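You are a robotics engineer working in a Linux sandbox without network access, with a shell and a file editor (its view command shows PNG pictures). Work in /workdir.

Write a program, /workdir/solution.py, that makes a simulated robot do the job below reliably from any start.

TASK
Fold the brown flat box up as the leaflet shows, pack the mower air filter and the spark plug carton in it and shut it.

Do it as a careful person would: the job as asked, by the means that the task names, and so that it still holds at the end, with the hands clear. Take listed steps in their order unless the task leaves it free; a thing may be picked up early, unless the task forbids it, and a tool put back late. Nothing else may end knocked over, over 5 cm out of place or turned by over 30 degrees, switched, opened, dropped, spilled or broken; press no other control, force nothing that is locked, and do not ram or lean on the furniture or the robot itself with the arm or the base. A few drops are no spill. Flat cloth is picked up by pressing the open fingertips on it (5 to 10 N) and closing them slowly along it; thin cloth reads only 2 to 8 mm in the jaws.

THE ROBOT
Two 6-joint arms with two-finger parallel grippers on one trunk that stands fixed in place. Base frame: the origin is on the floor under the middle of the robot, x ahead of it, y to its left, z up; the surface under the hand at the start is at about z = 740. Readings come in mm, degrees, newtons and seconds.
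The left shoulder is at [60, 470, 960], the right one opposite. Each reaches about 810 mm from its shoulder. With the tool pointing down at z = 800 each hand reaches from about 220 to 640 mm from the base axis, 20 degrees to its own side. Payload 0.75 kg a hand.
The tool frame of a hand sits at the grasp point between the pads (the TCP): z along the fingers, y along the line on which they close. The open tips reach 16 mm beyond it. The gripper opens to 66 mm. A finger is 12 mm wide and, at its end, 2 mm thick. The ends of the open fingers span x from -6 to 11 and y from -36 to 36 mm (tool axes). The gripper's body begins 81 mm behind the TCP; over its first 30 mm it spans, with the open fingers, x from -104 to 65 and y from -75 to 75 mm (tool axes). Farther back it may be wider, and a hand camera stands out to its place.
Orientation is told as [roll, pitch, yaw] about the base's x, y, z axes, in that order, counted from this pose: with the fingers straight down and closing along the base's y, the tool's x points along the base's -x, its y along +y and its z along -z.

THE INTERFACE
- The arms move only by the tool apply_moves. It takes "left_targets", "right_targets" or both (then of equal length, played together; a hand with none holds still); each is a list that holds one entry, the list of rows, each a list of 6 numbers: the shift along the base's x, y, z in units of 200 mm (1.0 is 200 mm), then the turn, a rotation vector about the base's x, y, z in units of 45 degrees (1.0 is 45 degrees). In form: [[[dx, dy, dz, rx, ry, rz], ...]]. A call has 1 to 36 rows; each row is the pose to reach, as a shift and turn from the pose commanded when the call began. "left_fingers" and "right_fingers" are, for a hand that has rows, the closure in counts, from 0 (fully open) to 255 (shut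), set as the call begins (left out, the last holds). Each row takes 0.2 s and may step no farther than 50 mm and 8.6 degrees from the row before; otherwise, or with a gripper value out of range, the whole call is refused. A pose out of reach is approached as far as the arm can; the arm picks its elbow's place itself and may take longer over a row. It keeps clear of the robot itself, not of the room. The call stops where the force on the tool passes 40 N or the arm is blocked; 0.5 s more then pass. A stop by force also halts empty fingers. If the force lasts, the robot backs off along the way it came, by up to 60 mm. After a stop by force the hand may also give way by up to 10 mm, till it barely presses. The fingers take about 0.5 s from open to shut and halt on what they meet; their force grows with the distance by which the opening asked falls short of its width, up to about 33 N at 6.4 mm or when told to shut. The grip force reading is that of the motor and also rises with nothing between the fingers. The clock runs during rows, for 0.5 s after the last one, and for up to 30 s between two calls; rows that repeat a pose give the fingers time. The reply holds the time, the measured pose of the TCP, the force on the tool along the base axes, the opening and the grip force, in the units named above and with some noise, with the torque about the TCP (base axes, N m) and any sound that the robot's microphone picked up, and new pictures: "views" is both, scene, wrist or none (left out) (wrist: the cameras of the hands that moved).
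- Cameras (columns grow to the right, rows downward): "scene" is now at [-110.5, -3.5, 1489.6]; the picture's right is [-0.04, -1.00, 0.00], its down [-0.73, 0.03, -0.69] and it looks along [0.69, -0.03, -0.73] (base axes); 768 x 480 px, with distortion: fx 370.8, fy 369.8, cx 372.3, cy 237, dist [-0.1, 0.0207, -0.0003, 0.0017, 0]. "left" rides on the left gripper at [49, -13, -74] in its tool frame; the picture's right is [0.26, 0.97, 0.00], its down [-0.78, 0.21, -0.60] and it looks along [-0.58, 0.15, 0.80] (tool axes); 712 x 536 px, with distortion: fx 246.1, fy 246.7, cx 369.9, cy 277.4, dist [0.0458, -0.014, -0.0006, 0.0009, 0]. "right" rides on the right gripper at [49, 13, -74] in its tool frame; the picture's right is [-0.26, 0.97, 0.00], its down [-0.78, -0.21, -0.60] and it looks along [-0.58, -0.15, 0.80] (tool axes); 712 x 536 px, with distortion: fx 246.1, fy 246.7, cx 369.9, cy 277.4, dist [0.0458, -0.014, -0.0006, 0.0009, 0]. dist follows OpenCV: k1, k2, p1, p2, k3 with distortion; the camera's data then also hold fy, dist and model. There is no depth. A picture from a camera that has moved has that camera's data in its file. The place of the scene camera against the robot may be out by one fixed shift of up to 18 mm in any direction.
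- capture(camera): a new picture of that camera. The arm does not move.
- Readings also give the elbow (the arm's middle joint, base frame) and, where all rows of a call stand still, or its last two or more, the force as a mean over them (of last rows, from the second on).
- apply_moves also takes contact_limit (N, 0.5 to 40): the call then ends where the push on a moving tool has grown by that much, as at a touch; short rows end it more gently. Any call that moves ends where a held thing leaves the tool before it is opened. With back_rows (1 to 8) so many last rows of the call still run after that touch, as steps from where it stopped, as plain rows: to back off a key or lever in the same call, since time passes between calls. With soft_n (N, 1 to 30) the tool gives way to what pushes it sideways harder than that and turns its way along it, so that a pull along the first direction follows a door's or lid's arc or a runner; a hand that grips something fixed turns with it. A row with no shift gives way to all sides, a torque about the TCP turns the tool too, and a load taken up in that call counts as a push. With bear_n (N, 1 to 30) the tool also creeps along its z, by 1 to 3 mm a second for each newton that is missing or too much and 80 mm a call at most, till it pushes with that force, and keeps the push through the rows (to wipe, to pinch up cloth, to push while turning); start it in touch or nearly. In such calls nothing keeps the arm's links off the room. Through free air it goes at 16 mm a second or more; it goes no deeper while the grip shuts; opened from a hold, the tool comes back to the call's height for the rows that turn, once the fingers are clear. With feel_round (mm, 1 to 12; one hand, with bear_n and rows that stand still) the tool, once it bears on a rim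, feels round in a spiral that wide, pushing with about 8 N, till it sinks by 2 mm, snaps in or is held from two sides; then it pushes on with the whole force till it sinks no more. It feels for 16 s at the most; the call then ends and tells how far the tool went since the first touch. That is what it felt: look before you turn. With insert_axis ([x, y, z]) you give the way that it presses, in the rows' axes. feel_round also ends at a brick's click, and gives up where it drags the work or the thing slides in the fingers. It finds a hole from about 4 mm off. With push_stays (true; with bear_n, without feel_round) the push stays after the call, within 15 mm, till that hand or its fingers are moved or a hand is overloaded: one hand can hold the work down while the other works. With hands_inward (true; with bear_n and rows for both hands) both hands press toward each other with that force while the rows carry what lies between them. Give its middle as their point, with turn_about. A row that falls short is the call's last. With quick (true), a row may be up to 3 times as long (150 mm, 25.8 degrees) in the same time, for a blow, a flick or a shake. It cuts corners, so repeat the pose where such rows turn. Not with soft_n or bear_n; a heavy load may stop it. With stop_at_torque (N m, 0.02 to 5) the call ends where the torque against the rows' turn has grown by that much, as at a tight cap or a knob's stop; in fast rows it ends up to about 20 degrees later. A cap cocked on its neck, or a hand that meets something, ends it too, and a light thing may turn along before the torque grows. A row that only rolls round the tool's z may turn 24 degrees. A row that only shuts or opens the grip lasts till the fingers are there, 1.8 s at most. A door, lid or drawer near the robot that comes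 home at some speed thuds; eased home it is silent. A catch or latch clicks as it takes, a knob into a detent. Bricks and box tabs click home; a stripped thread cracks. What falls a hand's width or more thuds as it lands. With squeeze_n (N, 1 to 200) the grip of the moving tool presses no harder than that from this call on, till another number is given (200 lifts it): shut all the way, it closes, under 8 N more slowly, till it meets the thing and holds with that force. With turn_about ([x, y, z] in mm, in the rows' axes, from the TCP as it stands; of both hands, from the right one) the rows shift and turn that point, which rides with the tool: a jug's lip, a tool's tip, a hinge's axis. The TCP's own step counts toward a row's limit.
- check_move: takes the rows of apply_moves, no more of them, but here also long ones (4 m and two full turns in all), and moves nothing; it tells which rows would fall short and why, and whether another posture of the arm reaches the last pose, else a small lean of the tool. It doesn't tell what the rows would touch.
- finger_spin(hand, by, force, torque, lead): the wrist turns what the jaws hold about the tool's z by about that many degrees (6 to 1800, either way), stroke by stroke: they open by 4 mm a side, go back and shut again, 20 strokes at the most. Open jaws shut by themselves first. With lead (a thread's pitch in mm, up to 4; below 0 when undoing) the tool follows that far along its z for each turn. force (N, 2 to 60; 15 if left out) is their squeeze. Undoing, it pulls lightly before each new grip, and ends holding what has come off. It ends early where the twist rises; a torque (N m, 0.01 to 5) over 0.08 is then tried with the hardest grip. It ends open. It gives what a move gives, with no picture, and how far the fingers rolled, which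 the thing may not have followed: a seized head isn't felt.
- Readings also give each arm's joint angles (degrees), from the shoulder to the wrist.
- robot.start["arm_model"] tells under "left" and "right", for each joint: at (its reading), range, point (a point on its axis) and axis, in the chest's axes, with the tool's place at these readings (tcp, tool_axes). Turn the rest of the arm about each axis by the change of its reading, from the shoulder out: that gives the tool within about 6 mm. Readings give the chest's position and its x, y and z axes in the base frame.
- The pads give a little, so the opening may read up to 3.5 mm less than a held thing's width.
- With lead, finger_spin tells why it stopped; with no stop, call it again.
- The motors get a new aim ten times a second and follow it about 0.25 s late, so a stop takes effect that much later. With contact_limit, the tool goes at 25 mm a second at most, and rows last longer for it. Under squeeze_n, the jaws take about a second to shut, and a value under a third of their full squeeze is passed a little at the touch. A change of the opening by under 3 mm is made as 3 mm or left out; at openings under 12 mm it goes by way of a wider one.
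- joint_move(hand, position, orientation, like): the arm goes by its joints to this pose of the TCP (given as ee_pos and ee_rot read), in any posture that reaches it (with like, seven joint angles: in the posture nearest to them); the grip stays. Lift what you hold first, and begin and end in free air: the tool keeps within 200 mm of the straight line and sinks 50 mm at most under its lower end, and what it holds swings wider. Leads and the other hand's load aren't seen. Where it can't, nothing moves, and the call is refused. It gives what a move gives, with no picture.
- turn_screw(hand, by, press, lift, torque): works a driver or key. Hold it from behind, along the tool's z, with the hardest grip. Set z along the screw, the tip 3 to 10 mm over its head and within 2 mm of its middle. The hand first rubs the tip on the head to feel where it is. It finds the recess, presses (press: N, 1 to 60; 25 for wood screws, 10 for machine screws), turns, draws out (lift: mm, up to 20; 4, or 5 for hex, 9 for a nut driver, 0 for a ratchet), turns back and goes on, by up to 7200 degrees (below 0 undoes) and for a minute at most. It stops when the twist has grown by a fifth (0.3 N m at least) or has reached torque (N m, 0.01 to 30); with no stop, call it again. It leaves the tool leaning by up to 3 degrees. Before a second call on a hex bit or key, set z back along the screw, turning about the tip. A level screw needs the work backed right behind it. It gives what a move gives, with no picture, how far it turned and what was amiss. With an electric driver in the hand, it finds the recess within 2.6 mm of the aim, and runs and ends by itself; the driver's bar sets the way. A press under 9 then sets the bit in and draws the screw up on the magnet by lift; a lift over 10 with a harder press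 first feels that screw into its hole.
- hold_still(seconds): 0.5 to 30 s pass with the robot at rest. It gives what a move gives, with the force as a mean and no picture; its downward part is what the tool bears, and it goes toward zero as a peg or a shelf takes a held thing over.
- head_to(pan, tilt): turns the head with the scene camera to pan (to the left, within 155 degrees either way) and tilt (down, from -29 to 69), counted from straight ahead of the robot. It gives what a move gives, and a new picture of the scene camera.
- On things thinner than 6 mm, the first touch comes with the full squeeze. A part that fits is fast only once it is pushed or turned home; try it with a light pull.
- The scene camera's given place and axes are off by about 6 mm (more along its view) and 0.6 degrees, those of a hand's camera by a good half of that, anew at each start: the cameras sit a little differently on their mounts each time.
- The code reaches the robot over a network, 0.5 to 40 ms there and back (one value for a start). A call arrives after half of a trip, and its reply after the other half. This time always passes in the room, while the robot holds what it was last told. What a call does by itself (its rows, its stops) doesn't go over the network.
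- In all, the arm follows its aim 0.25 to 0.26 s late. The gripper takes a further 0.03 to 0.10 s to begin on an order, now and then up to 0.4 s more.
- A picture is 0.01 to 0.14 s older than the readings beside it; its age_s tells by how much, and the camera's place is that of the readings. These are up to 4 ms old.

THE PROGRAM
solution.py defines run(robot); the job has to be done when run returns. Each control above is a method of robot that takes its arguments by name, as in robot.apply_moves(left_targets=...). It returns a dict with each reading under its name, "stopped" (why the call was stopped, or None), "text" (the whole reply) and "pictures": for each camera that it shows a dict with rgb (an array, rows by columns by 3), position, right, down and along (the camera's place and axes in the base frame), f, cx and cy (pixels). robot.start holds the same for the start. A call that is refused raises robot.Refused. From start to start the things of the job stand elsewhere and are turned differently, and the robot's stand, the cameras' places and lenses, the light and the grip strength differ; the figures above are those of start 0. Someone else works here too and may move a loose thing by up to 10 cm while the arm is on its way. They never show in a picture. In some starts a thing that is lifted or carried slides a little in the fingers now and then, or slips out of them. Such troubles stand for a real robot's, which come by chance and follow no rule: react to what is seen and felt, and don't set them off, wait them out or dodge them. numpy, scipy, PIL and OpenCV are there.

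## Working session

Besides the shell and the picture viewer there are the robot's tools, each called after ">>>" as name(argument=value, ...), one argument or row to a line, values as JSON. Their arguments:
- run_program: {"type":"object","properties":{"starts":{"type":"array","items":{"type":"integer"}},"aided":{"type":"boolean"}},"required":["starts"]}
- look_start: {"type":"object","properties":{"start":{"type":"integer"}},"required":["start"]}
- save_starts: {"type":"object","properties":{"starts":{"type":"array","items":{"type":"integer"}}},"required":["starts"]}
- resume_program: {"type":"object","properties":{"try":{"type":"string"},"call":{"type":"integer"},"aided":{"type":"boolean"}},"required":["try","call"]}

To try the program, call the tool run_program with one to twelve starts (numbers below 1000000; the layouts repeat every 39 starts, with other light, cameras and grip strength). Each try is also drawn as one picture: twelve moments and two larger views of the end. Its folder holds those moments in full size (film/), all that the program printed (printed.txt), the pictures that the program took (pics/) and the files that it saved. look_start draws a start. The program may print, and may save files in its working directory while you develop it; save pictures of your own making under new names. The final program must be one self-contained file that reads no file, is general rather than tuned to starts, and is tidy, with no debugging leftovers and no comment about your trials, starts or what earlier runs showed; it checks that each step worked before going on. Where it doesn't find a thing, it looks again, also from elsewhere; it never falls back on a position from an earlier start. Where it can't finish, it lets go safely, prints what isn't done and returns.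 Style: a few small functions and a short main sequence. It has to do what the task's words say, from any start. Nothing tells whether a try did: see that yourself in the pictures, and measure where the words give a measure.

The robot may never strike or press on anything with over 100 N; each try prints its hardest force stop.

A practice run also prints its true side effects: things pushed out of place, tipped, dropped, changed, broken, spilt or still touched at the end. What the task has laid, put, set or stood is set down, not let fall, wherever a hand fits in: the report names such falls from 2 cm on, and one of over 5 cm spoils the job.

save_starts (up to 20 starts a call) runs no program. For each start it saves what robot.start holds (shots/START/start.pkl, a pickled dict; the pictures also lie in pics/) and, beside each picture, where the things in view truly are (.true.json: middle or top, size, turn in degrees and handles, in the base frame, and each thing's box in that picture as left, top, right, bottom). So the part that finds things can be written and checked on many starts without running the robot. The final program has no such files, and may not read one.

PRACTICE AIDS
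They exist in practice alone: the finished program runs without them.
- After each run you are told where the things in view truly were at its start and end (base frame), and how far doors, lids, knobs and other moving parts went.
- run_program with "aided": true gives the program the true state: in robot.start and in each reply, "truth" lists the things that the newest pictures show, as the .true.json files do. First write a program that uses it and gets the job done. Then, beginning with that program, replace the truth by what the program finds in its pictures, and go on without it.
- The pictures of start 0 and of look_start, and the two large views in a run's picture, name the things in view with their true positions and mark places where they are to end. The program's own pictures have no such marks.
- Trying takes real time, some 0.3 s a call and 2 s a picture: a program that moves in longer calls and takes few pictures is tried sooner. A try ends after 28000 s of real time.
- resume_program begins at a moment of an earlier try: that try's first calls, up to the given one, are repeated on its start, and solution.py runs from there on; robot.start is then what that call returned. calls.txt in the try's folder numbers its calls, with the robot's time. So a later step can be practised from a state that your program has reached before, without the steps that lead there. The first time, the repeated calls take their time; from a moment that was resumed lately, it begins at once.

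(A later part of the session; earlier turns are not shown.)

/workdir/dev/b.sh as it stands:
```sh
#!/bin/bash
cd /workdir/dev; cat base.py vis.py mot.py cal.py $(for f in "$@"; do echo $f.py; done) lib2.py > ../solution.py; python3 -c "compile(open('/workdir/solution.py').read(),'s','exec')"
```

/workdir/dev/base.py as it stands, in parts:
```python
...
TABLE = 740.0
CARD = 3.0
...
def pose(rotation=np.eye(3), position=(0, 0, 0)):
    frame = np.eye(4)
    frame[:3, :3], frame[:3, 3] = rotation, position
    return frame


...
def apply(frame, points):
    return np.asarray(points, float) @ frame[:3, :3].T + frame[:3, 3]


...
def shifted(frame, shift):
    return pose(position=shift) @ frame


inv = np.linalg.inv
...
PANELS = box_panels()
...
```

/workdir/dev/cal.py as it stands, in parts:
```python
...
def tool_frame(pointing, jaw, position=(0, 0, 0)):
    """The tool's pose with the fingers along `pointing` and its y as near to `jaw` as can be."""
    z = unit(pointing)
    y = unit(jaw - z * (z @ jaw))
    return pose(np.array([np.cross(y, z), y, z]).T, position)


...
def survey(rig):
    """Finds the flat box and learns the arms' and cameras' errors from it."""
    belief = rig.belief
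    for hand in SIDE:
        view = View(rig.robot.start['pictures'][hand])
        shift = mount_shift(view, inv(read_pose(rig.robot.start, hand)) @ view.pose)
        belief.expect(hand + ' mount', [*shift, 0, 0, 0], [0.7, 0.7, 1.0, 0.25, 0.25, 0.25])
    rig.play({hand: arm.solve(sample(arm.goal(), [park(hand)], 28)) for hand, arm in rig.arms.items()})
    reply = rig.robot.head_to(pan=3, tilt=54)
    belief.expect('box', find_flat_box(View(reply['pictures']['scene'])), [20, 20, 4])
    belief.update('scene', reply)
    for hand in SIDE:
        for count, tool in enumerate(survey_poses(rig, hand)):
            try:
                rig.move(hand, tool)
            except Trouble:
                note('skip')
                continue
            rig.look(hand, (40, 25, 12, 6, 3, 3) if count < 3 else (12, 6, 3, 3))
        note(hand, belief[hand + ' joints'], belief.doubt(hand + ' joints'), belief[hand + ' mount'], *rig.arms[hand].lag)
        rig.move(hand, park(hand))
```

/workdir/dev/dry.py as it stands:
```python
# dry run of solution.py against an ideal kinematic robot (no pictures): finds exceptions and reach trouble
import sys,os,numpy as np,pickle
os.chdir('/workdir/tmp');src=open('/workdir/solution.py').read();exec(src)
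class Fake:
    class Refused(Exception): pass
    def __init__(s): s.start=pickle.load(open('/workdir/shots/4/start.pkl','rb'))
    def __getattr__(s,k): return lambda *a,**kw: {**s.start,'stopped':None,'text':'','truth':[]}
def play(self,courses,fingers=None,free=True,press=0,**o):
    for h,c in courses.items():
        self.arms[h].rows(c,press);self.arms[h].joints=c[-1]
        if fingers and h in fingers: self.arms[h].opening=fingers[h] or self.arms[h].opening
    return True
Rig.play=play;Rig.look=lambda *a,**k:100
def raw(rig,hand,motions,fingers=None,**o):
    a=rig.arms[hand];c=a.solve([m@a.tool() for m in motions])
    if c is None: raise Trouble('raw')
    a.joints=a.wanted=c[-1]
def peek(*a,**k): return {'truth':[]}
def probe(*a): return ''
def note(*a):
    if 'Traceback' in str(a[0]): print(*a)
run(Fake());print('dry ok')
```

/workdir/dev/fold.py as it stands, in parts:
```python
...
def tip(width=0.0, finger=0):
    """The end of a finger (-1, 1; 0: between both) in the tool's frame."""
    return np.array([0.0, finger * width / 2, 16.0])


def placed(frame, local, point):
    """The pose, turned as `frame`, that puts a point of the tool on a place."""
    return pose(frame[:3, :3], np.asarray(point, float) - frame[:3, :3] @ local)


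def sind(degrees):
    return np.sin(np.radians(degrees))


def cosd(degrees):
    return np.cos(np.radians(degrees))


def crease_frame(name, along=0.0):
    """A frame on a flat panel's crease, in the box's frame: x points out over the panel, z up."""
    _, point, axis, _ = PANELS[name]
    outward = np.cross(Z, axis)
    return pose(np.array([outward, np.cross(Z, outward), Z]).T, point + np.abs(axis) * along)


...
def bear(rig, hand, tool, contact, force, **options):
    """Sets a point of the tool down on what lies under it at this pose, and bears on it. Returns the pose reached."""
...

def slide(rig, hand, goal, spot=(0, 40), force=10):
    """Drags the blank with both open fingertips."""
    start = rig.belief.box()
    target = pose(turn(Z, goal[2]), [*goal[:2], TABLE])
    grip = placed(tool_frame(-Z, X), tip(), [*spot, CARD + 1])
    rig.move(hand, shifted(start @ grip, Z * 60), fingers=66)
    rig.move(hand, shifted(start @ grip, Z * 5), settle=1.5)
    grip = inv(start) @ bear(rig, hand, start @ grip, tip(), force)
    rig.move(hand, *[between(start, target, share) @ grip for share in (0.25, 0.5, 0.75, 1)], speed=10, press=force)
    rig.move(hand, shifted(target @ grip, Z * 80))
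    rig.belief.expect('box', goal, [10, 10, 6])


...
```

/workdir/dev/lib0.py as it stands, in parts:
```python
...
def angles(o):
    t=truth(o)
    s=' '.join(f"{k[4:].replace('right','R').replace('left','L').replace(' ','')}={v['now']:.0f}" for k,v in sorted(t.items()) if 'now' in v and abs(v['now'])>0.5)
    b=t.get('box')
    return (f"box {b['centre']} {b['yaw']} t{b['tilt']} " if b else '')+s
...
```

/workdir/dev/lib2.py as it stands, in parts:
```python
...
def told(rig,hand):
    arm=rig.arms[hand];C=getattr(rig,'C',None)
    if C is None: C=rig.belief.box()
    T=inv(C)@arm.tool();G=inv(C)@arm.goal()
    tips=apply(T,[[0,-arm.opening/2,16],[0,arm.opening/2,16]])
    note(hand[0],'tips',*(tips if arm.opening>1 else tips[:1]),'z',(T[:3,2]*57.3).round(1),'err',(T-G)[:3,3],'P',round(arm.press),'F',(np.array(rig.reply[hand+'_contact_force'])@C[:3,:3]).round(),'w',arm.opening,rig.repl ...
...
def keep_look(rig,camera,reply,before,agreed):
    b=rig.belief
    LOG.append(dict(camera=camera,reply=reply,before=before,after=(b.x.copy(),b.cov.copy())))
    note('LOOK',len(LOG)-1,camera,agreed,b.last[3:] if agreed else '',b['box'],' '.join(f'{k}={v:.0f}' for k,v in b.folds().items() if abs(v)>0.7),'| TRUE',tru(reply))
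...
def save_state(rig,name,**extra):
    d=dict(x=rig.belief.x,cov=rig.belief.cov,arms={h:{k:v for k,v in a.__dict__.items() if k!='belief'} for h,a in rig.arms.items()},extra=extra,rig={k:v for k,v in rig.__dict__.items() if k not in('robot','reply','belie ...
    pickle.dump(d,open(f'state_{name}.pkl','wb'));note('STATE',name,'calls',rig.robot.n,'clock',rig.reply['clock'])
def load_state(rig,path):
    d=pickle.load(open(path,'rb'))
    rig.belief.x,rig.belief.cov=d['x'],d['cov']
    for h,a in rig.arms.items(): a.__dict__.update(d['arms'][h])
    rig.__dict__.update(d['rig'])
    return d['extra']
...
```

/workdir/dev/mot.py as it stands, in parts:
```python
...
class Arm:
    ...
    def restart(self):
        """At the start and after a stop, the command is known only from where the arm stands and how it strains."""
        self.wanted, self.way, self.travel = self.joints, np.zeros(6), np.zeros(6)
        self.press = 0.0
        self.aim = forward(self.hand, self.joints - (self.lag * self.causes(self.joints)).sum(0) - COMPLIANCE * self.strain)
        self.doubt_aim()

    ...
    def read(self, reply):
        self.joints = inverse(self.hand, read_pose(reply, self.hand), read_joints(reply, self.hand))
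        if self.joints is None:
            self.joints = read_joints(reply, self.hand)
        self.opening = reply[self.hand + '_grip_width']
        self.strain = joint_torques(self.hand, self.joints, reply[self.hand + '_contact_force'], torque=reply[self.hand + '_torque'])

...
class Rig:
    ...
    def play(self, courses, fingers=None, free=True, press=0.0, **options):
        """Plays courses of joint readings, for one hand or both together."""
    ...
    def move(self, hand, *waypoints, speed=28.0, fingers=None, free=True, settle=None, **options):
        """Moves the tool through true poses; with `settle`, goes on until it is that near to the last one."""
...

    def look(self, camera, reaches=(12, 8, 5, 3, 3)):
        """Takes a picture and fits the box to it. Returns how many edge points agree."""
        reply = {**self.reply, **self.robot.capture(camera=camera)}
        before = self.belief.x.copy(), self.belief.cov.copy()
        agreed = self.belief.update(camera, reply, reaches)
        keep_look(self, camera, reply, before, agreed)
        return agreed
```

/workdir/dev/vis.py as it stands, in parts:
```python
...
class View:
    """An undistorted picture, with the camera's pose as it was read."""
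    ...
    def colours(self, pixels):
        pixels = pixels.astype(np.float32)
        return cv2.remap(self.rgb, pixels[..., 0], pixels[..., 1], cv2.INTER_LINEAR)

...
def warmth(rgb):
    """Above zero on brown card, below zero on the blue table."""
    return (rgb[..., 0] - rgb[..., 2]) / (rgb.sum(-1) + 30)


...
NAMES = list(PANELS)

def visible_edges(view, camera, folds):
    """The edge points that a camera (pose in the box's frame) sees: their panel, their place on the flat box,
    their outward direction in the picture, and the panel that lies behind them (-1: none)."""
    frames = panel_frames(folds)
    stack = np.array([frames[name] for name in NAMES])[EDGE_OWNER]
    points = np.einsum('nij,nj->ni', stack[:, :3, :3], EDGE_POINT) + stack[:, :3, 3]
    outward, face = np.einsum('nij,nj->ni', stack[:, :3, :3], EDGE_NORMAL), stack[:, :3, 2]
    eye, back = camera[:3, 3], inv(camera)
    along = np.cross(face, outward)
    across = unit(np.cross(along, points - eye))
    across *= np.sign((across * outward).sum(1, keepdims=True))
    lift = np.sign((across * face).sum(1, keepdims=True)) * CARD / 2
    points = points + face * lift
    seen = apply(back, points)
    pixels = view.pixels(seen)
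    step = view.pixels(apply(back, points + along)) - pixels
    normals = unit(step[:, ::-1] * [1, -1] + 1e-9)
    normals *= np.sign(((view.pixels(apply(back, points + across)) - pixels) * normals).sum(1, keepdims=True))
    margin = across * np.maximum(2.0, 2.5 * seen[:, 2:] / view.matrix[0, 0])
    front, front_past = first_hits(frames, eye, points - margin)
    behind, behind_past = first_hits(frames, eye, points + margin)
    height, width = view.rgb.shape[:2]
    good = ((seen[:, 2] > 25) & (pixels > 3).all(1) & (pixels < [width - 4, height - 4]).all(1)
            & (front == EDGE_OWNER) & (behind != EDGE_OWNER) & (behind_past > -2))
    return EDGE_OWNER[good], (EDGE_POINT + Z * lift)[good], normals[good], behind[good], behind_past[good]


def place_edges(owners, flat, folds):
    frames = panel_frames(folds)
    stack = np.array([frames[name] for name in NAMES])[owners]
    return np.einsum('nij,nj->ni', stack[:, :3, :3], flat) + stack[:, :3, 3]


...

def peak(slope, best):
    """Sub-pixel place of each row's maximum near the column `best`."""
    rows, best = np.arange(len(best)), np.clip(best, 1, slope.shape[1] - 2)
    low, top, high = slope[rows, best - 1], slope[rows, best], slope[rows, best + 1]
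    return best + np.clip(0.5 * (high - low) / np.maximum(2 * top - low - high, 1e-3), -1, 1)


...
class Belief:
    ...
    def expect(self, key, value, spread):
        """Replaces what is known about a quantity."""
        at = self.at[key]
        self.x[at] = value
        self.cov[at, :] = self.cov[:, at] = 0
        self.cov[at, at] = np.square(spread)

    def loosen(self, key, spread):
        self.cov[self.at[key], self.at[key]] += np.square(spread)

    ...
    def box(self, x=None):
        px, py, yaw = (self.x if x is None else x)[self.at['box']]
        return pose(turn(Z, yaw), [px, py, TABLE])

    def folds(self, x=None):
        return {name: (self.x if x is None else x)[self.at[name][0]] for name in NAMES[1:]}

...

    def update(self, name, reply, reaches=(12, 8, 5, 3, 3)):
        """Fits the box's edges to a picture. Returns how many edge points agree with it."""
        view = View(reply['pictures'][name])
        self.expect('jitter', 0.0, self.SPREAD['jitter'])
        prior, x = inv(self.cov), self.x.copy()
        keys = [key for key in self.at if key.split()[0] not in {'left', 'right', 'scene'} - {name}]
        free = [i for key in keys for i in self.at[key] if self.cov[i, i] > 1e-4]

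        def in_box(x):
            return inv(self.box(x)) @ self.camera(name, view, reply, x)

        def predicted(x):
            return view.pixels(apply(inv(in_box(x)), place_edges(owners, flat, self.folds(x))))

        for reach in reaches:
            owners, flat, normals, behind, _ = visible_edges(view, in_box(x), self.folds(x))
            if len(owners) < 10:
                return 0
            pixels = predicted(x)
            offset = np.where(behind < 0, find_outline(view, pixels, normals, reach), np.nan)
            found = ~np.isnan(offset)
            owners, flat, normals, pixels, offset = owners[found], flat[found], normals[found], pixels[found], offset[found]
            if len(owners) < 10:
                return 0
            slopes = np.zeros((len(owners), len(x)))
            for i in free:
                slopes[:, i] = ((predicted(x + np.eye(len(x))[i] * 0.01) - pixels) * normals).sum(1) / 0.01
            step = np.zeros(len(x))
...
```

```bash
cd /workdir
python3 - <<'E'
s=open('dev/vis.py').read()
s=s.replace('''    def update(self, name, reply, reaches=(12, 8, 5, 3, 3)):
        """Fits the box's edges to a picture. Returns how many edge points agree with it."""
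        view = View(reply['pictures'][name])
''','''    def scan(self, name, view, reply, creases, angles):
        """Tries these angles on the creases, and expects the one that suits the picture best."""
        camera = inv(self.box()) @ self.camera(name, view, reply)
        scores = [outline_score(view, camera, {**self.folds(), **dict.fromkeys(creases, angle)}) for angle in angles]
        scores = np.convolve(np.pad(scores, 1, 'edge'), [0.2, 0.6, 0.2], 'valid')
        note('scan', creases, *[f'{a:.0f}:{s:.0f}' for a, s in zip(angles, scores - scores.max()) if s > -12])
        for crease in creases:
            self.expect(crease, angles[scores.argmax()], 3.0)

    def update(self, name, view, reply, reaches=(12, 8, 5, 3, 3), skip=()):
        """Fits the box's edges, but for the panels in `skip`, to a picture. Returns how many edge points agree."""
''')
s=s.replace("offset = np.where(behind < 0, find_outline","offset = np.where((behind < 0) & ~np.isin(owners, [NAMES.index(panel) for panel in skip]), find_outline")
s=s.replace('''def peak(slope, best):''','''def outline_score(view, camera, folds):
    """How well a picture shows card just inside, and the table just outside, the outline of a box folded like this."""
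    owners, flat, normals, behind, _ = visible_edges(view, camera, folds)
    pixels = view.pixels(apply(inv(camera), place_edges(owners, flat, folds)))
    if not len(pixels):
        return 0.0
    rgb = view.colours(pixels[:, None] + normals[:, None] * np.array([-3.0, 3.0])[:, None])
    card, table = (warmth(rgb) > 0.04) & (rgb.sum(-1) > 70), (warmth(rgb) < -0.02) & (rgb.sum(-1) > 110)
    wrong = table[:, 0] | np.where(behind < 0, card[:, 1], table[:, 1])
    return float((card[:, 0] & table[:, 1] & (behind < 0)).sum() - wrong.sum())


def peak(slope, best):''')
s=s.replace('''def visible_edges(view''','''def carried_by(creases):
    """The panels that move with these creases."""
    moved = list(creases)
    for name, (parent, *_) in PANELS.items():
        if parent in moved and name not in moved:
            moved.append(name)
    return moved


def visible_edges(view''')
open('dev/vis.py','w').write(s)
s=open('dev/mot.py').read()
a=s.index("    def look(self, camera")
s=s[:a]+'''    def look(self, camera, reaches=(12, 8, 5, 3, 3), creases=(), angles=()):
        """Takes a picture and fits the box to it, trying `angles` on the `creases`. Returns how many edge points agree."""
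        belief, reply = self.belief, {**self.reply, **self.robot.capture(camera=camera)}
        view = View(reply['pictures'][camera])
        before = belief.x.copy(), belief.cov.copy()
        agreed = belief.update(camera, view, reply, reaches, carried_by(creases))
        if creases:
            belief.scan(camera, view, reply, creases, angles)
            belief.loosen('box', [1.5, 1.5, 0.5])
            agreed = belief.update(camera, view, reply, (5, 3, 3))
        keep_look(self, camera, reply, before, agreed)
        return agreed
'''
open('dev/mot.py','w').write(s)
s=open('dev/cal.py').read()
s=s.replace("belief.update('scene', reply)","belief.update('scene', View(reply['pictures']['scene']), reply)")
open('dev/cal.py','w').write(s)
s=open('dev/fold.py').read()
a=s.index('def slide')
s=s[:a]+'''def bearing(force):
    """Options of a move that keeps pressing straight down."""
    return dict(press=force, bear_n=force, push_stays=True, insert_axis=[0, 0, -1])


def let_up(rig, hand, **options):
    """Ends a press."""
    arm = rig.arms[hand]
    rig.play({hand: [arm.wanted] * 7}, free=False, bear_n=1, insert_axis=[0, 0, -1], push_stays=True, **options)
    arm.restart()


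def watch(rig, hand, creases=(), angles=(), spread=(6, 6, 2)):
    rig.belief.loosen('box', spread)
    return rig.look(hand, (28, 16, 9, 5, 3), creases, angles)


def pinch(rig, hand, name, along, flip, width, angle, inset, top, squeeze, hold, nut=None):
    arm = rig.arms[hand]
    crease = rig.C = rig.belief.box() @ crease_frame(name, along)
    span = inset + width * cosd(angle) + CARD / 2 * sind(angle)
    opening = np.clip(span + 6, inset + 14, 66)
    tilt, level, force = -2.8 if angle < 5 else -1.0, CARD / 2 + 0.3, 24

    def at(lean, opening, back=0.0, lift=0.0):
        frame = tool_frame([sind(lean), 0, -cosd(lean)], flip * X)
        return crease @ placed(frame, tip(opening + 4, -flip), [-inset - 2 - back, 0, level + lift])
    rig.move(hand, at(tilt, opening, lift=max(25, width * sind(angle) + 15)), fingers=opening)
    rig.move(hand, at(tilt, opening, lift=6), settle=2.0)
    contact = tip(opening + 4, -flip)
    level = apply(inv(crease) @ bear(rig, hand, at(tilt, opening), contact, force), contact)[2]
    rig.move(hand, at(tilt, span), fingers=0, squeeze_n=squeeze, speed=1, **bearing(force))
    lean = tilt
    for following in np.linspace(0, top, int(top / 16) + 1)[1:]:
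        arm.contact = tip(arm.opening + 4, -flip)
        rig.move(hand, *[at(a, arm.opening, 0.1 * a) for a in np.linspace(lean, following, 4)[1:]], speed=6, **bearing(force))
        lean = following
        peek(rig, hand, f'lean {lean:.0f}')
    if nut:
        rig.move(hand, at(lean, arm.opening, 0.1 * lean), fingers=0, squeeze_n=nut, **bearing(force))
        peek(rig, hand, 'nut')
    rig.robot.hold_still(seconds=hold)
    peek(rig, hand, 'held')
    pressed = apply(arm.tool(), tip(arm.opening + 4, -flip))
    return pressed


def release(rig, hand):
    arm = rig.arms[hand]
    let_up(rig, hand, fingers={hand: min(66, arm.opening + 4)})
    told(rig, hand)
    tool = arm.tool()
    upright = pose(tool_frame(-Z, tool[:3, 1])[:3, :3], tool[:3, 3] * [1, 1, 0] + Z * (TABLE + 100))
    rig.move(hand, shifted(tool, Z * 12 - tool[:3, 2] * 40), upright, fingers=66 if arm.opening > 20 else 30)
'''
open('dev/fold.py','w').write(s)
E
cat > dev/e13.py <<'E'
def main(rig):
    load_state(rig,'/workdir/runs/022_start4/state_a.pkl')
    for k in range(5):
        a=rig.belief['side+']
        if a<8: pinch(rig,'left','side+',0,1,49.2,a,11,18,16,15)
        else: pinch(rig,'left','side+',0,1,49.2,a,min(20,59-49.2*cosd(a)),50,13,20,22)
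        w=rig.arms['left'].opening
        if w<12: save_state(rig,'grip')
        release(rig,'left')
        watch(rig,'left',['side+'],np.arange(0,100,3.))
        if w<12 and a>8: break
    save_state(rig,'b')
E
dev/b.sh h2 fold e13 && python3 dev/dry.py
```

```text
dry ok
```

```bash
cd /workdir && ls dev runs && wc -l dev/*.py
```

```text
dev:
b.sh
base.py
cal.py
dbg.py
dry.py
e1.py
e10.py
e11.py
e12.py
e13.py
e14.py
e2.py
e3.py
e4.py
e5.py
e6.py
e7.py
e8.py
e9.py
fold.py
geom.py
h1.py
h2.py
l.sh
lib0.py
lib1.py
lib2.py
mot.py
mot_old.py
oldfit.py
rect.py
rect2.py
t1.py
t10.py
t11.py
t12.py
t13.py
t14.py
t2.py
t3.py
t4.py
t5.py
t6.py
t7.py
t8.py
t9.py
v.py
view.py
vis.py

runs:
003_start4
004_start28
005_start18
006_start18
007_start4
008_start4
009_start4
010_start4
011_start4
012_start4
013_start4
014_start4
015_start4
016_start4
017_start4
018_start4
019_start4
020_start4
021_start4
022_start4
023_start4
024_start4
025_start4
026_start4
027_start4
  174 dev/base.py
   57 dev/cal.py
   40 dev/dbg.py
   22 dev/dry.py
   16 dev/e1.py
   28 dev/e10.py
   10 dev/e11.py
   18 dev/e12.py
   12 dev/e13.py
   21 dev/e14.py
   33 dev/e2.py
   32 dev/e3.py
   11 dev/e4.py
   24 dev/e5.py
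   24 dev/e6.py
   20 dev/e7.py
   26 dev/e8.py
   29 dev/e9.py
   97 dev/fold.py
   29 dev/geom.py
   37 dev/h1.py
   14 dev/h2.py
   43 dev/lib0.py
   22 dev/lib1.py
   52 dev/lib2.py
  187 dev/mot.py
  165 dev/mot_old.py
   36 dev/oldfit.py
   18 dev/rect.py
   24 dev/rect2.py
    9 dev/t1.py
   13 dev/t10.py
   13 dev/t11.py
   20 dev/t12.py
   10 dev/t13.py
   13 dev/t14.py
   14 dev/t2.py
   16 dev/t3.py
   24 dev/t4.py
   16 dev/t5.py
   42 dev/t6.py
   15 dev/t7.py
   25 dev/t8.py
   16 dev/t9.py
   16 dev/v.py
   16 dev/view.py
  306 dev/vis.py
 1905 total
```

```bash
cd /workdir && cat dev/base.py dev/mot.py
```

```text
import numpy as np
import cv2
from scipy.optimize import least_squares
from scipy.spatial.transform import Rotation

TABLE = 740.0
CARD = 3.0


# ---------------------------------------------------------------- geometry

def turn(axis, degrees):
    """Rotation matrix about an axis."""
    return from_rotvec(unit(axis) * degrees)


def pose(rotation=np.eye(3), position=(0, 0, 0)):
    frame = np.eye(4)
    frame[:3, :3], frame[:3, 3] = rotation, position
    return frame


def about(point, axis, degrees):
    """The motion that turns about an axis through a point."""
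    rotation = turn(axis, degrees)
    return pose(rotation, point - rotation @ point)


def apply(frame, points):
    return np.asarray(points, float) @ frame[:3, :3].T + frame[:3, 3]


def unit(vector):
    vector = np.asarray(vector, float)
    return vector / np.linalg.norm(vector, axis=-1, keepdims=True)


def rotvec(rotation):
    return Rotation.from_matrix(rotation).as_rotvec(degrees=True)


def from_rotvec(degrees):
    return cv2.Rodrigues(np.radians(np.asarray(degrees, float)))[0]


def between(a, b, share):
    """The pose that lies this share of the way from a to b."""
    rotation = from_rotvec(rotvec(b[:3, :3] @ a[:3, :3].T) * share) @ a[:3, :3]
    return pose(rotation, a[:3, 3] + (b[:3, 3] - a[:3, 3]) * share)


def gap(a, b):
    """Distance and angle between two poses."""
    return np.linalg.norm(a[:3, 3] - b[:3, 3]), np.linalg.norm(rotvec(b[:3, :3] @ a[:3, :3].T))


def shifted(frame, shift):
    return pose(position=shift) @ frame


inv = np.linalg.inv
X, Y, Z = np.eye(3)
TOOL_DOWN = np.diag([-1.0, 1.0, -1.0])


# ---------------------------------------------------------------- the arms' kinematics

UPPER_ARM, UPPER_BEND, FOREARM, HAND = 305.9, 11.3, 300.0, 199.7
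JOINT_LOW = np.array([-175.0, -104, 2, -175, -105, -175])
JOINT_HIGH = np.array([175.0, 70, 178, 175, 126, 175])
SIDE = {'left': 1, 'right': -1}


def shoulder(hand):
    return np.array([60.0, 470.0 * SIDE[hand], 960.0])


def chain(hand, q):
    """Tool pose, and a point and the axis of each joint, at the joint angles q."""
    s = SIDE[hand]
    r1 = turn(Z, -s * q[0])
    elbow = shoulder(hand) + r1 @ turn(Y, q[1] + UPPER_BEND) @ Z * UPPER_ARM
    r3 = r1 @ turn(Y, q[1] + q[2] - 90)
    wrist = elbow + r3 @ X * FOREARM
    r5 = r3 @ turn(X, -s * q[3]) @ turn(Y, q[4])
    r6 = r5 @ turn(X, -s * q[5])
    tool = pose(r6 @ turn(Y, 90), wrist + r6 @ X * HAND)
    points = np.array([shoulder(hand), shoulder(hand), elbow, wrist, wrist, wrist])
    axes = np.array([-s * Z, r1 @ Y, r1 @ Y, -s * r3 @ X, r5 @ Y, -s * r6 @ X])
    return tool, points, axes


def forward(hand, q):
    return chain(hand, q)[0]


def inverse(hand, tool, like=None):
    """Joint angles (elbow up) that reach a tool pose, nearest to `like`; None if it is too far."""
    s = SIDE[hand]
    arm = tool[:3, 3] - tool[:3, 2] * HAND - shoulder(hand)
    reach = np.linalg.norm(arm)
    if reach > UPPER_ARM + FOREARM - 0.01:
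        return None
    q1 = -s * np.degrees(np.arctan2(arm[1], arm[0]))
    inner = np.degrees(np.arccos((UPPER_ARM ** 2 + FOREARM ** 2 - reach ** 2) / (2 * UPPER_ARM * FOREARM)))
    lift = np.degrees(np.arcsin(FOREARM * np.sin(np.radians(inner)) / reach))
    q2 = np.degrees(np.arccos(arm[2] / reach)) - lift - UPPER_BEND
    q3 = 180 - inner + UPPER_BEND
    rest = (turn(Z, -s * q1) @ turn(Y, q2 + q3 - 90)).T @ tool[:3, :3] @ turn(Y, -90)
    q5 = np.degrees(np.arccos(np.clip(rest[0, 0], -1, 1)))
    q4 = -s * np.degrees(np.arctan2(rest[1, 0], -rest[2, 0]))
    q6 = -s * np.degrees(np.arctan2(rest[0, 1], rest[0, 2]))
    options = [np.array([q1, q2, q3, q4, q5, q6]),
               np.array([q1, q2, q3, q4 - 180 * np.sign(q4), -q5, q6 - 180 * np.sign(q6)])]
    if like is None:
        return options[0]
    for q in options:
        q[[3, 5]] += 360 * np.round((like[[3, 5]] - q[[3, 5]]) / 360)
    return min(options, key=lambda q: np.abs(q - like).sum())


def read_pose(reply, hand):
    rotation = Rotation.from_euler('xyz', reply[hand + '_ee_rot'], degrees=True).as_matrix()
    return pose(rotation @ TOOL_DOWN, reply[hand + '_ee_pos'])


def read_joints(reply, hand):
    return np.delete(np.array(reply[hand + '_joint angles'], float), 2)


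# ---------------------------------------------------------------- the box

def mirrored(half):
    return half + [(-x, y) for x, y in reversed(half)]


def box_panels():
    """name: (parent, point on the crease, crease axis, outline) in the flat box's frame: the origin is under
    the middle of the bottom, y points to the lid, and a positive angle folds a panel up."""
    panels = {
        'bottom': (None, (0, 0), X, mirrored([(91.5, -81.5), (91.5, 81.5)])),
        'front': ('bottom', (0, -81.5), -X, mirrored([(93.2, -130.5), (93.2, -87), (91.5, -81.5)])),
        'rim': ('front', (0, -130.5), -X, mirrored([(89, -137.3), (89, -130.5)])),
        'inner': ('rim', (0, -137.3), -X, mirrored([(33, -184.7), (34.7, -187.7), (66.3, -187.7), (68, -184.7),
                                                    (85.7, -184.7), (88.7, -137.3)])),
        'back': ('bottom', (0, 81.5), X, mirrored([(91.5, 81.5), (91.5, 130.5)])),
        'lid': ('back', (0, 130.5), X, mirrored([(88.3, 130.5), (88.3, 283.5)])),
        'flap': ('lid', (0, 283.5), X, mirrored([(82.7, 283.5), (71, 324.3)])),
    }
    for s, tag in ((1, '+'), (-1, '-')):
        def sided(outline):
            return [(s * x, y) for x, y in outline][::s]
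        panels['side' + tag] = ('bottom', (s * 91.5, 0), -s * Y,
                                sided([(91.5, -78.3), (140.7, -78.3), (140.7, 78.3), (91.5, 78.3)]))
        panels['front ear' + tag] = ('side' + tag, (0, -78.3), -X,
                                     sided([(95, -138.3), (128.7, -138.3), (138.7, -118.3), (138.7, -78.3), (95, -78.3)]))
        panels['back ear' + tag] = ('side' + tag, (0, 78.3), X,
                                    sided([(95, 78.3), (138.7, 78.3), (138.7, 114.3), (128.7, 134.3), (95, 134.3)]))
        panels['wing' + tag] = ('lid', (s * 87, 0), -s * Y,
                                sided([(88.3, 136.7), (98, 140), (106, 146), (113, 154), (121, 167), (128.3, 181),
                                       (128.3, 261), (88.3, 276)]))
    return {name: (parent, np.array([*point, CARD / 2]), axis, np.array(outline, float))
            for name, (parent, point, axis, outline) in panels.items()}


PANELS = box_panels()


def panel_frames(folds):
    """For each panel the motion from its flat place to its folded one."""
    frames = {None: np.eye(4)}
    for name, (parent, point, axis, _) in PANELS.items():
        frames[name] = frames[parent] @ about(point, axis, folds.get(name, 0.0))
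    return frames


# ---------------------------------------------------------------- moving

class Trouble(Exception):
    """A step did not work and cannot be mended."""


COMPLIANCE = np.array([0.37, 0.2, 0.22, 0.6, 0.4, 0.6])  # degrees that each joint gives for 1 N m


def joint_torques(hand, joints, force, point=(0, 0, 0), torque=np.zeros(3)):
    """The torque (N m) on each joint from a force at a point of the tool, and from a torque on it."""
    tool, points, axes = chain(hand, joints)
    return np.cross(axes, apply(tool, point) - points) @ force / 1000 + axes @ torque


def gravity(hand, joints):
    """Roughly the torque (N m) that the arm's weight puts on each joint."""
    tool, points, axes = chain(hand, joints)
    masses = ((0.8, (points[0] + points[2]) / 2, 1), (0.9, (points[2] + points[3]) / 2, 2), (0.9, apply(tool, [-10, 0, -110]), 5))
    return np.array([sum(mass * np.cross(centre - points[j], -Z) @ axes[j] / 102 for mass, centre, last in masses if j <= last)
                     for j in range(6)])


def jacobian(hand, joints):
    """The tool's shift (base axes) and turn (its own axes) for one degree of each joint."""
    tool, points, axes = chain(hand, joints)
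    return np.vstack([np.radians(np.cross(axes, tool[:3, 3] - points)).T, (axes @ tool[:3, :3]).T])


class Arm:
    """One arm. Its joints come to rest off their command, by a bias, a sag under the arm's weight and a play from
    friction. A Kalman filter learns these, and the error of `aim`, the commanded pose; the rows make up for them."""

    def __init__(self, hand, belief, reply):
        self.hand, self.belief, self.contact = hand, belief, np.zeros(3)
        self.read(reply)
        self.lag = np.array([[-0.1, 0, 0, 0, -0.1, 0], [0, 0.2, 0.06, 0.6, 0.3, 0], [0.15, 1.0, 0.45, 0.2, 0.2, 0.2]])
        self.cov = np.diag(np.r_[[0.1, 0.3, 0.3, 0.1, 0.1, 0.1], [0, 0.05, 0.08, 0.2, 0.2, 0],
                                 [0.05, 0.2, 0.15, 0.07, 0.07, 0.07], np.zeros(6)] ** 2)
        self.restart()

    def restart(self):
        """At the start and after a stop, the command is known only from where the arm stands and how it strains."""
        self.wanted, self.way, self.travel = self.joints, np.zeros(6), np.zeros(6)
        self.press = 0.0
        self.aim = forward(self.hand, self.joints - (self.lag * self.causes(self.joints)).sum(0) - COMPLIANCE * self.strain)
        self.doubt_aim()

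    def doubt_aim(self):
        self.cov[18:, :] = self.cov[:, 18:] = 0
        self.cov[18:, 18:] = np.diag([2.5, 2.5, 3, 0.5, 0.5, 0.3]) ** 2

    def causes(self, joints):
        return np.array([np.ones(6), gravity(self.hand, joints), -self.way * max(0.45, 1 - self.press / 30)])

    def tool(self):
        """Where the tool truly is."""
        return forward(self.hand, self.joints + self.belief[self.hand + ' joints'])

    def goal(self):
        """Where the tool was last asked to be."""
        return forward(self.hand, self.wanted + self.belief[self.hand + ' joints'])

    def solve(self, path, joints=None):
        """The joint readings along a path of true tool poses; None if the arm cannot follow it."""
        zero = self.belief[self.hand + ' joints']
        joints, result = self.wanted if joints is None else joints, []
        for tool in path:
            following = inverse(self.hand, tool, joints + zero)
            if following is None:
                return None
            following = following - zero
            if ((following < JOINT_LOW + [3, 3, 16, 3, 3, 3]).any() or (following > JOINT_HIGH - 3).any()
                    or np.abs(following - joints).max() > 30):
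                return None
            joints = following
            result.append(joints)
        return result

    def rows(self, course, press):
        """The rows for a course of joint readings, while the point `contact` bears down with `press` newtons."""
        start, rows = self.aim, []
        for joints in course:
            step = joints - self.wanted
            self.travel = np.where(step * self.travel >= 0, self.travel + step, step)
            self.way = np.clip(self.way + step / 0.12, -1, 1)
            self.cov[range(6), range(6)] += np.array([1, 6, 6, 2, 3, 2]) ** 2 * 1e-4 * min(np.abs(step[:5]).max(), 3)
            self.wanted = joints
            self.press += np.clip(press - self.press, -8, 5)
            give = COMPLIANCE * joint_torques(self.hand, joints, -Z * self.press, self.contact)
            aim = forward(self.hand, joints + give - (self.lag * self.causes(joints)).sum(0))
            distance, angle = gap(self.aim, aim)
            self.aim = between(self.aim, aim, 1 / max(1, distance / 49, angle / 8.4))
            rows.append([*(self.aim[:3, 3] - start[:3, 3]) / 200, *rotvec(self.aim[:3, :3] @ start[:3, :3].T) / 45])
        return rows

    def read(self, reply):
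        self.joints = inverse(self.hand, read_pose(reply, self.hand), read_joints(reply, self.hand))
        if self.joints is None:
            self.joints = read_joints(reply, self.hand)
        self.opening = reply[self.hand + '_grip_width']
        self.strain = joint_torques(self.hand, self.joints, reply[self.hand + '_contact_force'], torque=reply[self.hand + '_torque'])

    def learn(self):
        """After a move through free air: learns from the joints that moved how far they trail."""
        moved = (np.abs(self.way) == 1) & (np.abs(self.travel) > 0.2)
        sent, causes = inverse(self.hand, self.aim, self.joints), self.causes(self.joints)
        if sent is None or not moved.any():
            return
        slopes = np.hstack([*map(np.diag, causes), np.linalg.pinv(jacobian(self.hand, sent))])[moved]
        surprise = (self.joints - sent - (self.lag * causes).sum(0))[moved]
        gain = self.cov @ slopes.T @ inv(slopes @ self.cov @ slopes.T + np.eye(moved.sum()) * 0.07 ** 2)
        change = gain @ surprise
        self.cov -= gain @ slopes @ self.cov
        self.lag += change[:18].reshape(3, 6)
        self.lag[2] = np.clip(self.lag[2], 0.05, 2.0)
        self.aim = shifted(self.aim @ pose(from_rotvec(change[21:])), change[18:21])


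def sample(start, waypoints, speed):
    """Poses, one for each row, along straight lines through the waypoints at `speed` mm a row, easing in at the end."""
    corners = [start, *waypoints]
    lengths = [max(d / speed, a / min(5.5, speed * 0.5), 1e-6) for d, a in map(gap, corners, corners[1:])]
    marks = np.r_[0, np.cumsum(lengths)]
    easing = [d for d in (1.5 / speed, 5 / speed, 12 / speed, 24 / speed) if d < min(1.6, marks[-1] * 0.8) and speed > 3]
    steady = marks[-1] - max(easing, default=0)
    times = np.r_[np.linspace(0, steady, int(np.ceil(steady)) + 1)[1:], marks[-1] - np.array([0, *easing][-2::-1])]
    legs = np.clip(np.searchsorted(marks, times) - 1, 0, len(lengths) - 1)
    return [between(corners[i], corners[i + 1], (t - marks[i]) / lengths[i]) for i, t in zip(legs, times)]


class Rig:
    """The robot with what is known about it and about the box."""

    def __init__(self, robot):
        self.robot, self.reply, self.belief = robot, robot.start, Belief()
        self.arms = {hand: Arm(hand, self.belief, robot.start) for hand in SIDE}

    def play(self, courses, fingers=None, free=True, press=0.0, **options):
        """Plays courses of joint readings, for one hand or both together."""
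        count = max(max(len(course), int(abs(press - self.arms[hand].press) / 5) + 1) for hand, course in courses.items())
        courses = {hand: [course[min(i, len(course) - 1)] for i in range(count + 1)] for hand, course in courses.items()}
        for first in range(0, count + 1, 36):
            call = {hand + '_targets': [self.arms[hand].rows(course[first:first + 36], press)] for hand, course in courses.items()}
            call.update({hand + '_fingers': int(round(255 * (1 - width / 66))) for hand, width in (fingers or {}).items()})
            self.reply = self.robot.apply_moves(**call, **options)
            for arm in self.arms.values():
                arm.read(self.reply)
            for hand in courses: KD.append((hand,self.reply['stopped'],self.arms[hand].aim,self.arms[hand].joints,self.arms[hand].strain,self.arms[hand].way))
            if self.reply['stopped'] or 'out of reach' in self.reply['text']:
                for hand in courses:
                    self.arms[hand].restart()
                note('stopped', self.reply['stopped'] or self.reply['text'])
                return False
        for hand in courses if free and not press else ():
            self.arms[hand].learn()
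        return True

    def move(self, hand, *waypoints, speed=28.0, fingers=None, free=True, settle=None, **options):
        """Moves the tool through true poses; with `settle`, goes on until it is that near to the last one."""
        arm = self.arms[hand]
        course = arm.solve(sample(arm.goal(), waypoints, speed))
        if course is None:
            raise Trouble(f'the {hand} arm cannot follow its path')
        done = self.play({hand: course}, None if fingers is None else {hand: fingers}, free, **options)
        for _ in range(4 if done and settle else 0):
            if gap(arm.tool(), arm.goal())[0] < settle:
                break
            arm.wanted = arm.joints
            self.play({hand: [course[-1]]})
        told(self, hand)
        return done

    def look(self, camera, reaches=(12, 8, 5, 3, 3), creases=(), angles=()):
        """Takes a picture and fits the box to it, trying `angles` on the `creases`. Returns how many edge points agree."""
        belief, reply = self.belief, {**self.reply, **self.robot.capture(camera=camera)}
        view = View(reply['pictures'][camera])
        before = belief.x.copy(), belief.cov.copy()
        agreed = belief.update(camera, view, reply, reaches, carried_by(creases))
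        if creases:
            belief.scan(camera, view, reply, creases, angles)
            belief.loosen('box', [1.5, 1.5, 0.5])
            agreed = belief.update(camera, view, reply, (5, 3, 3))
        keep_look(self, camera, reply, before, agreed)
        return agreed
```

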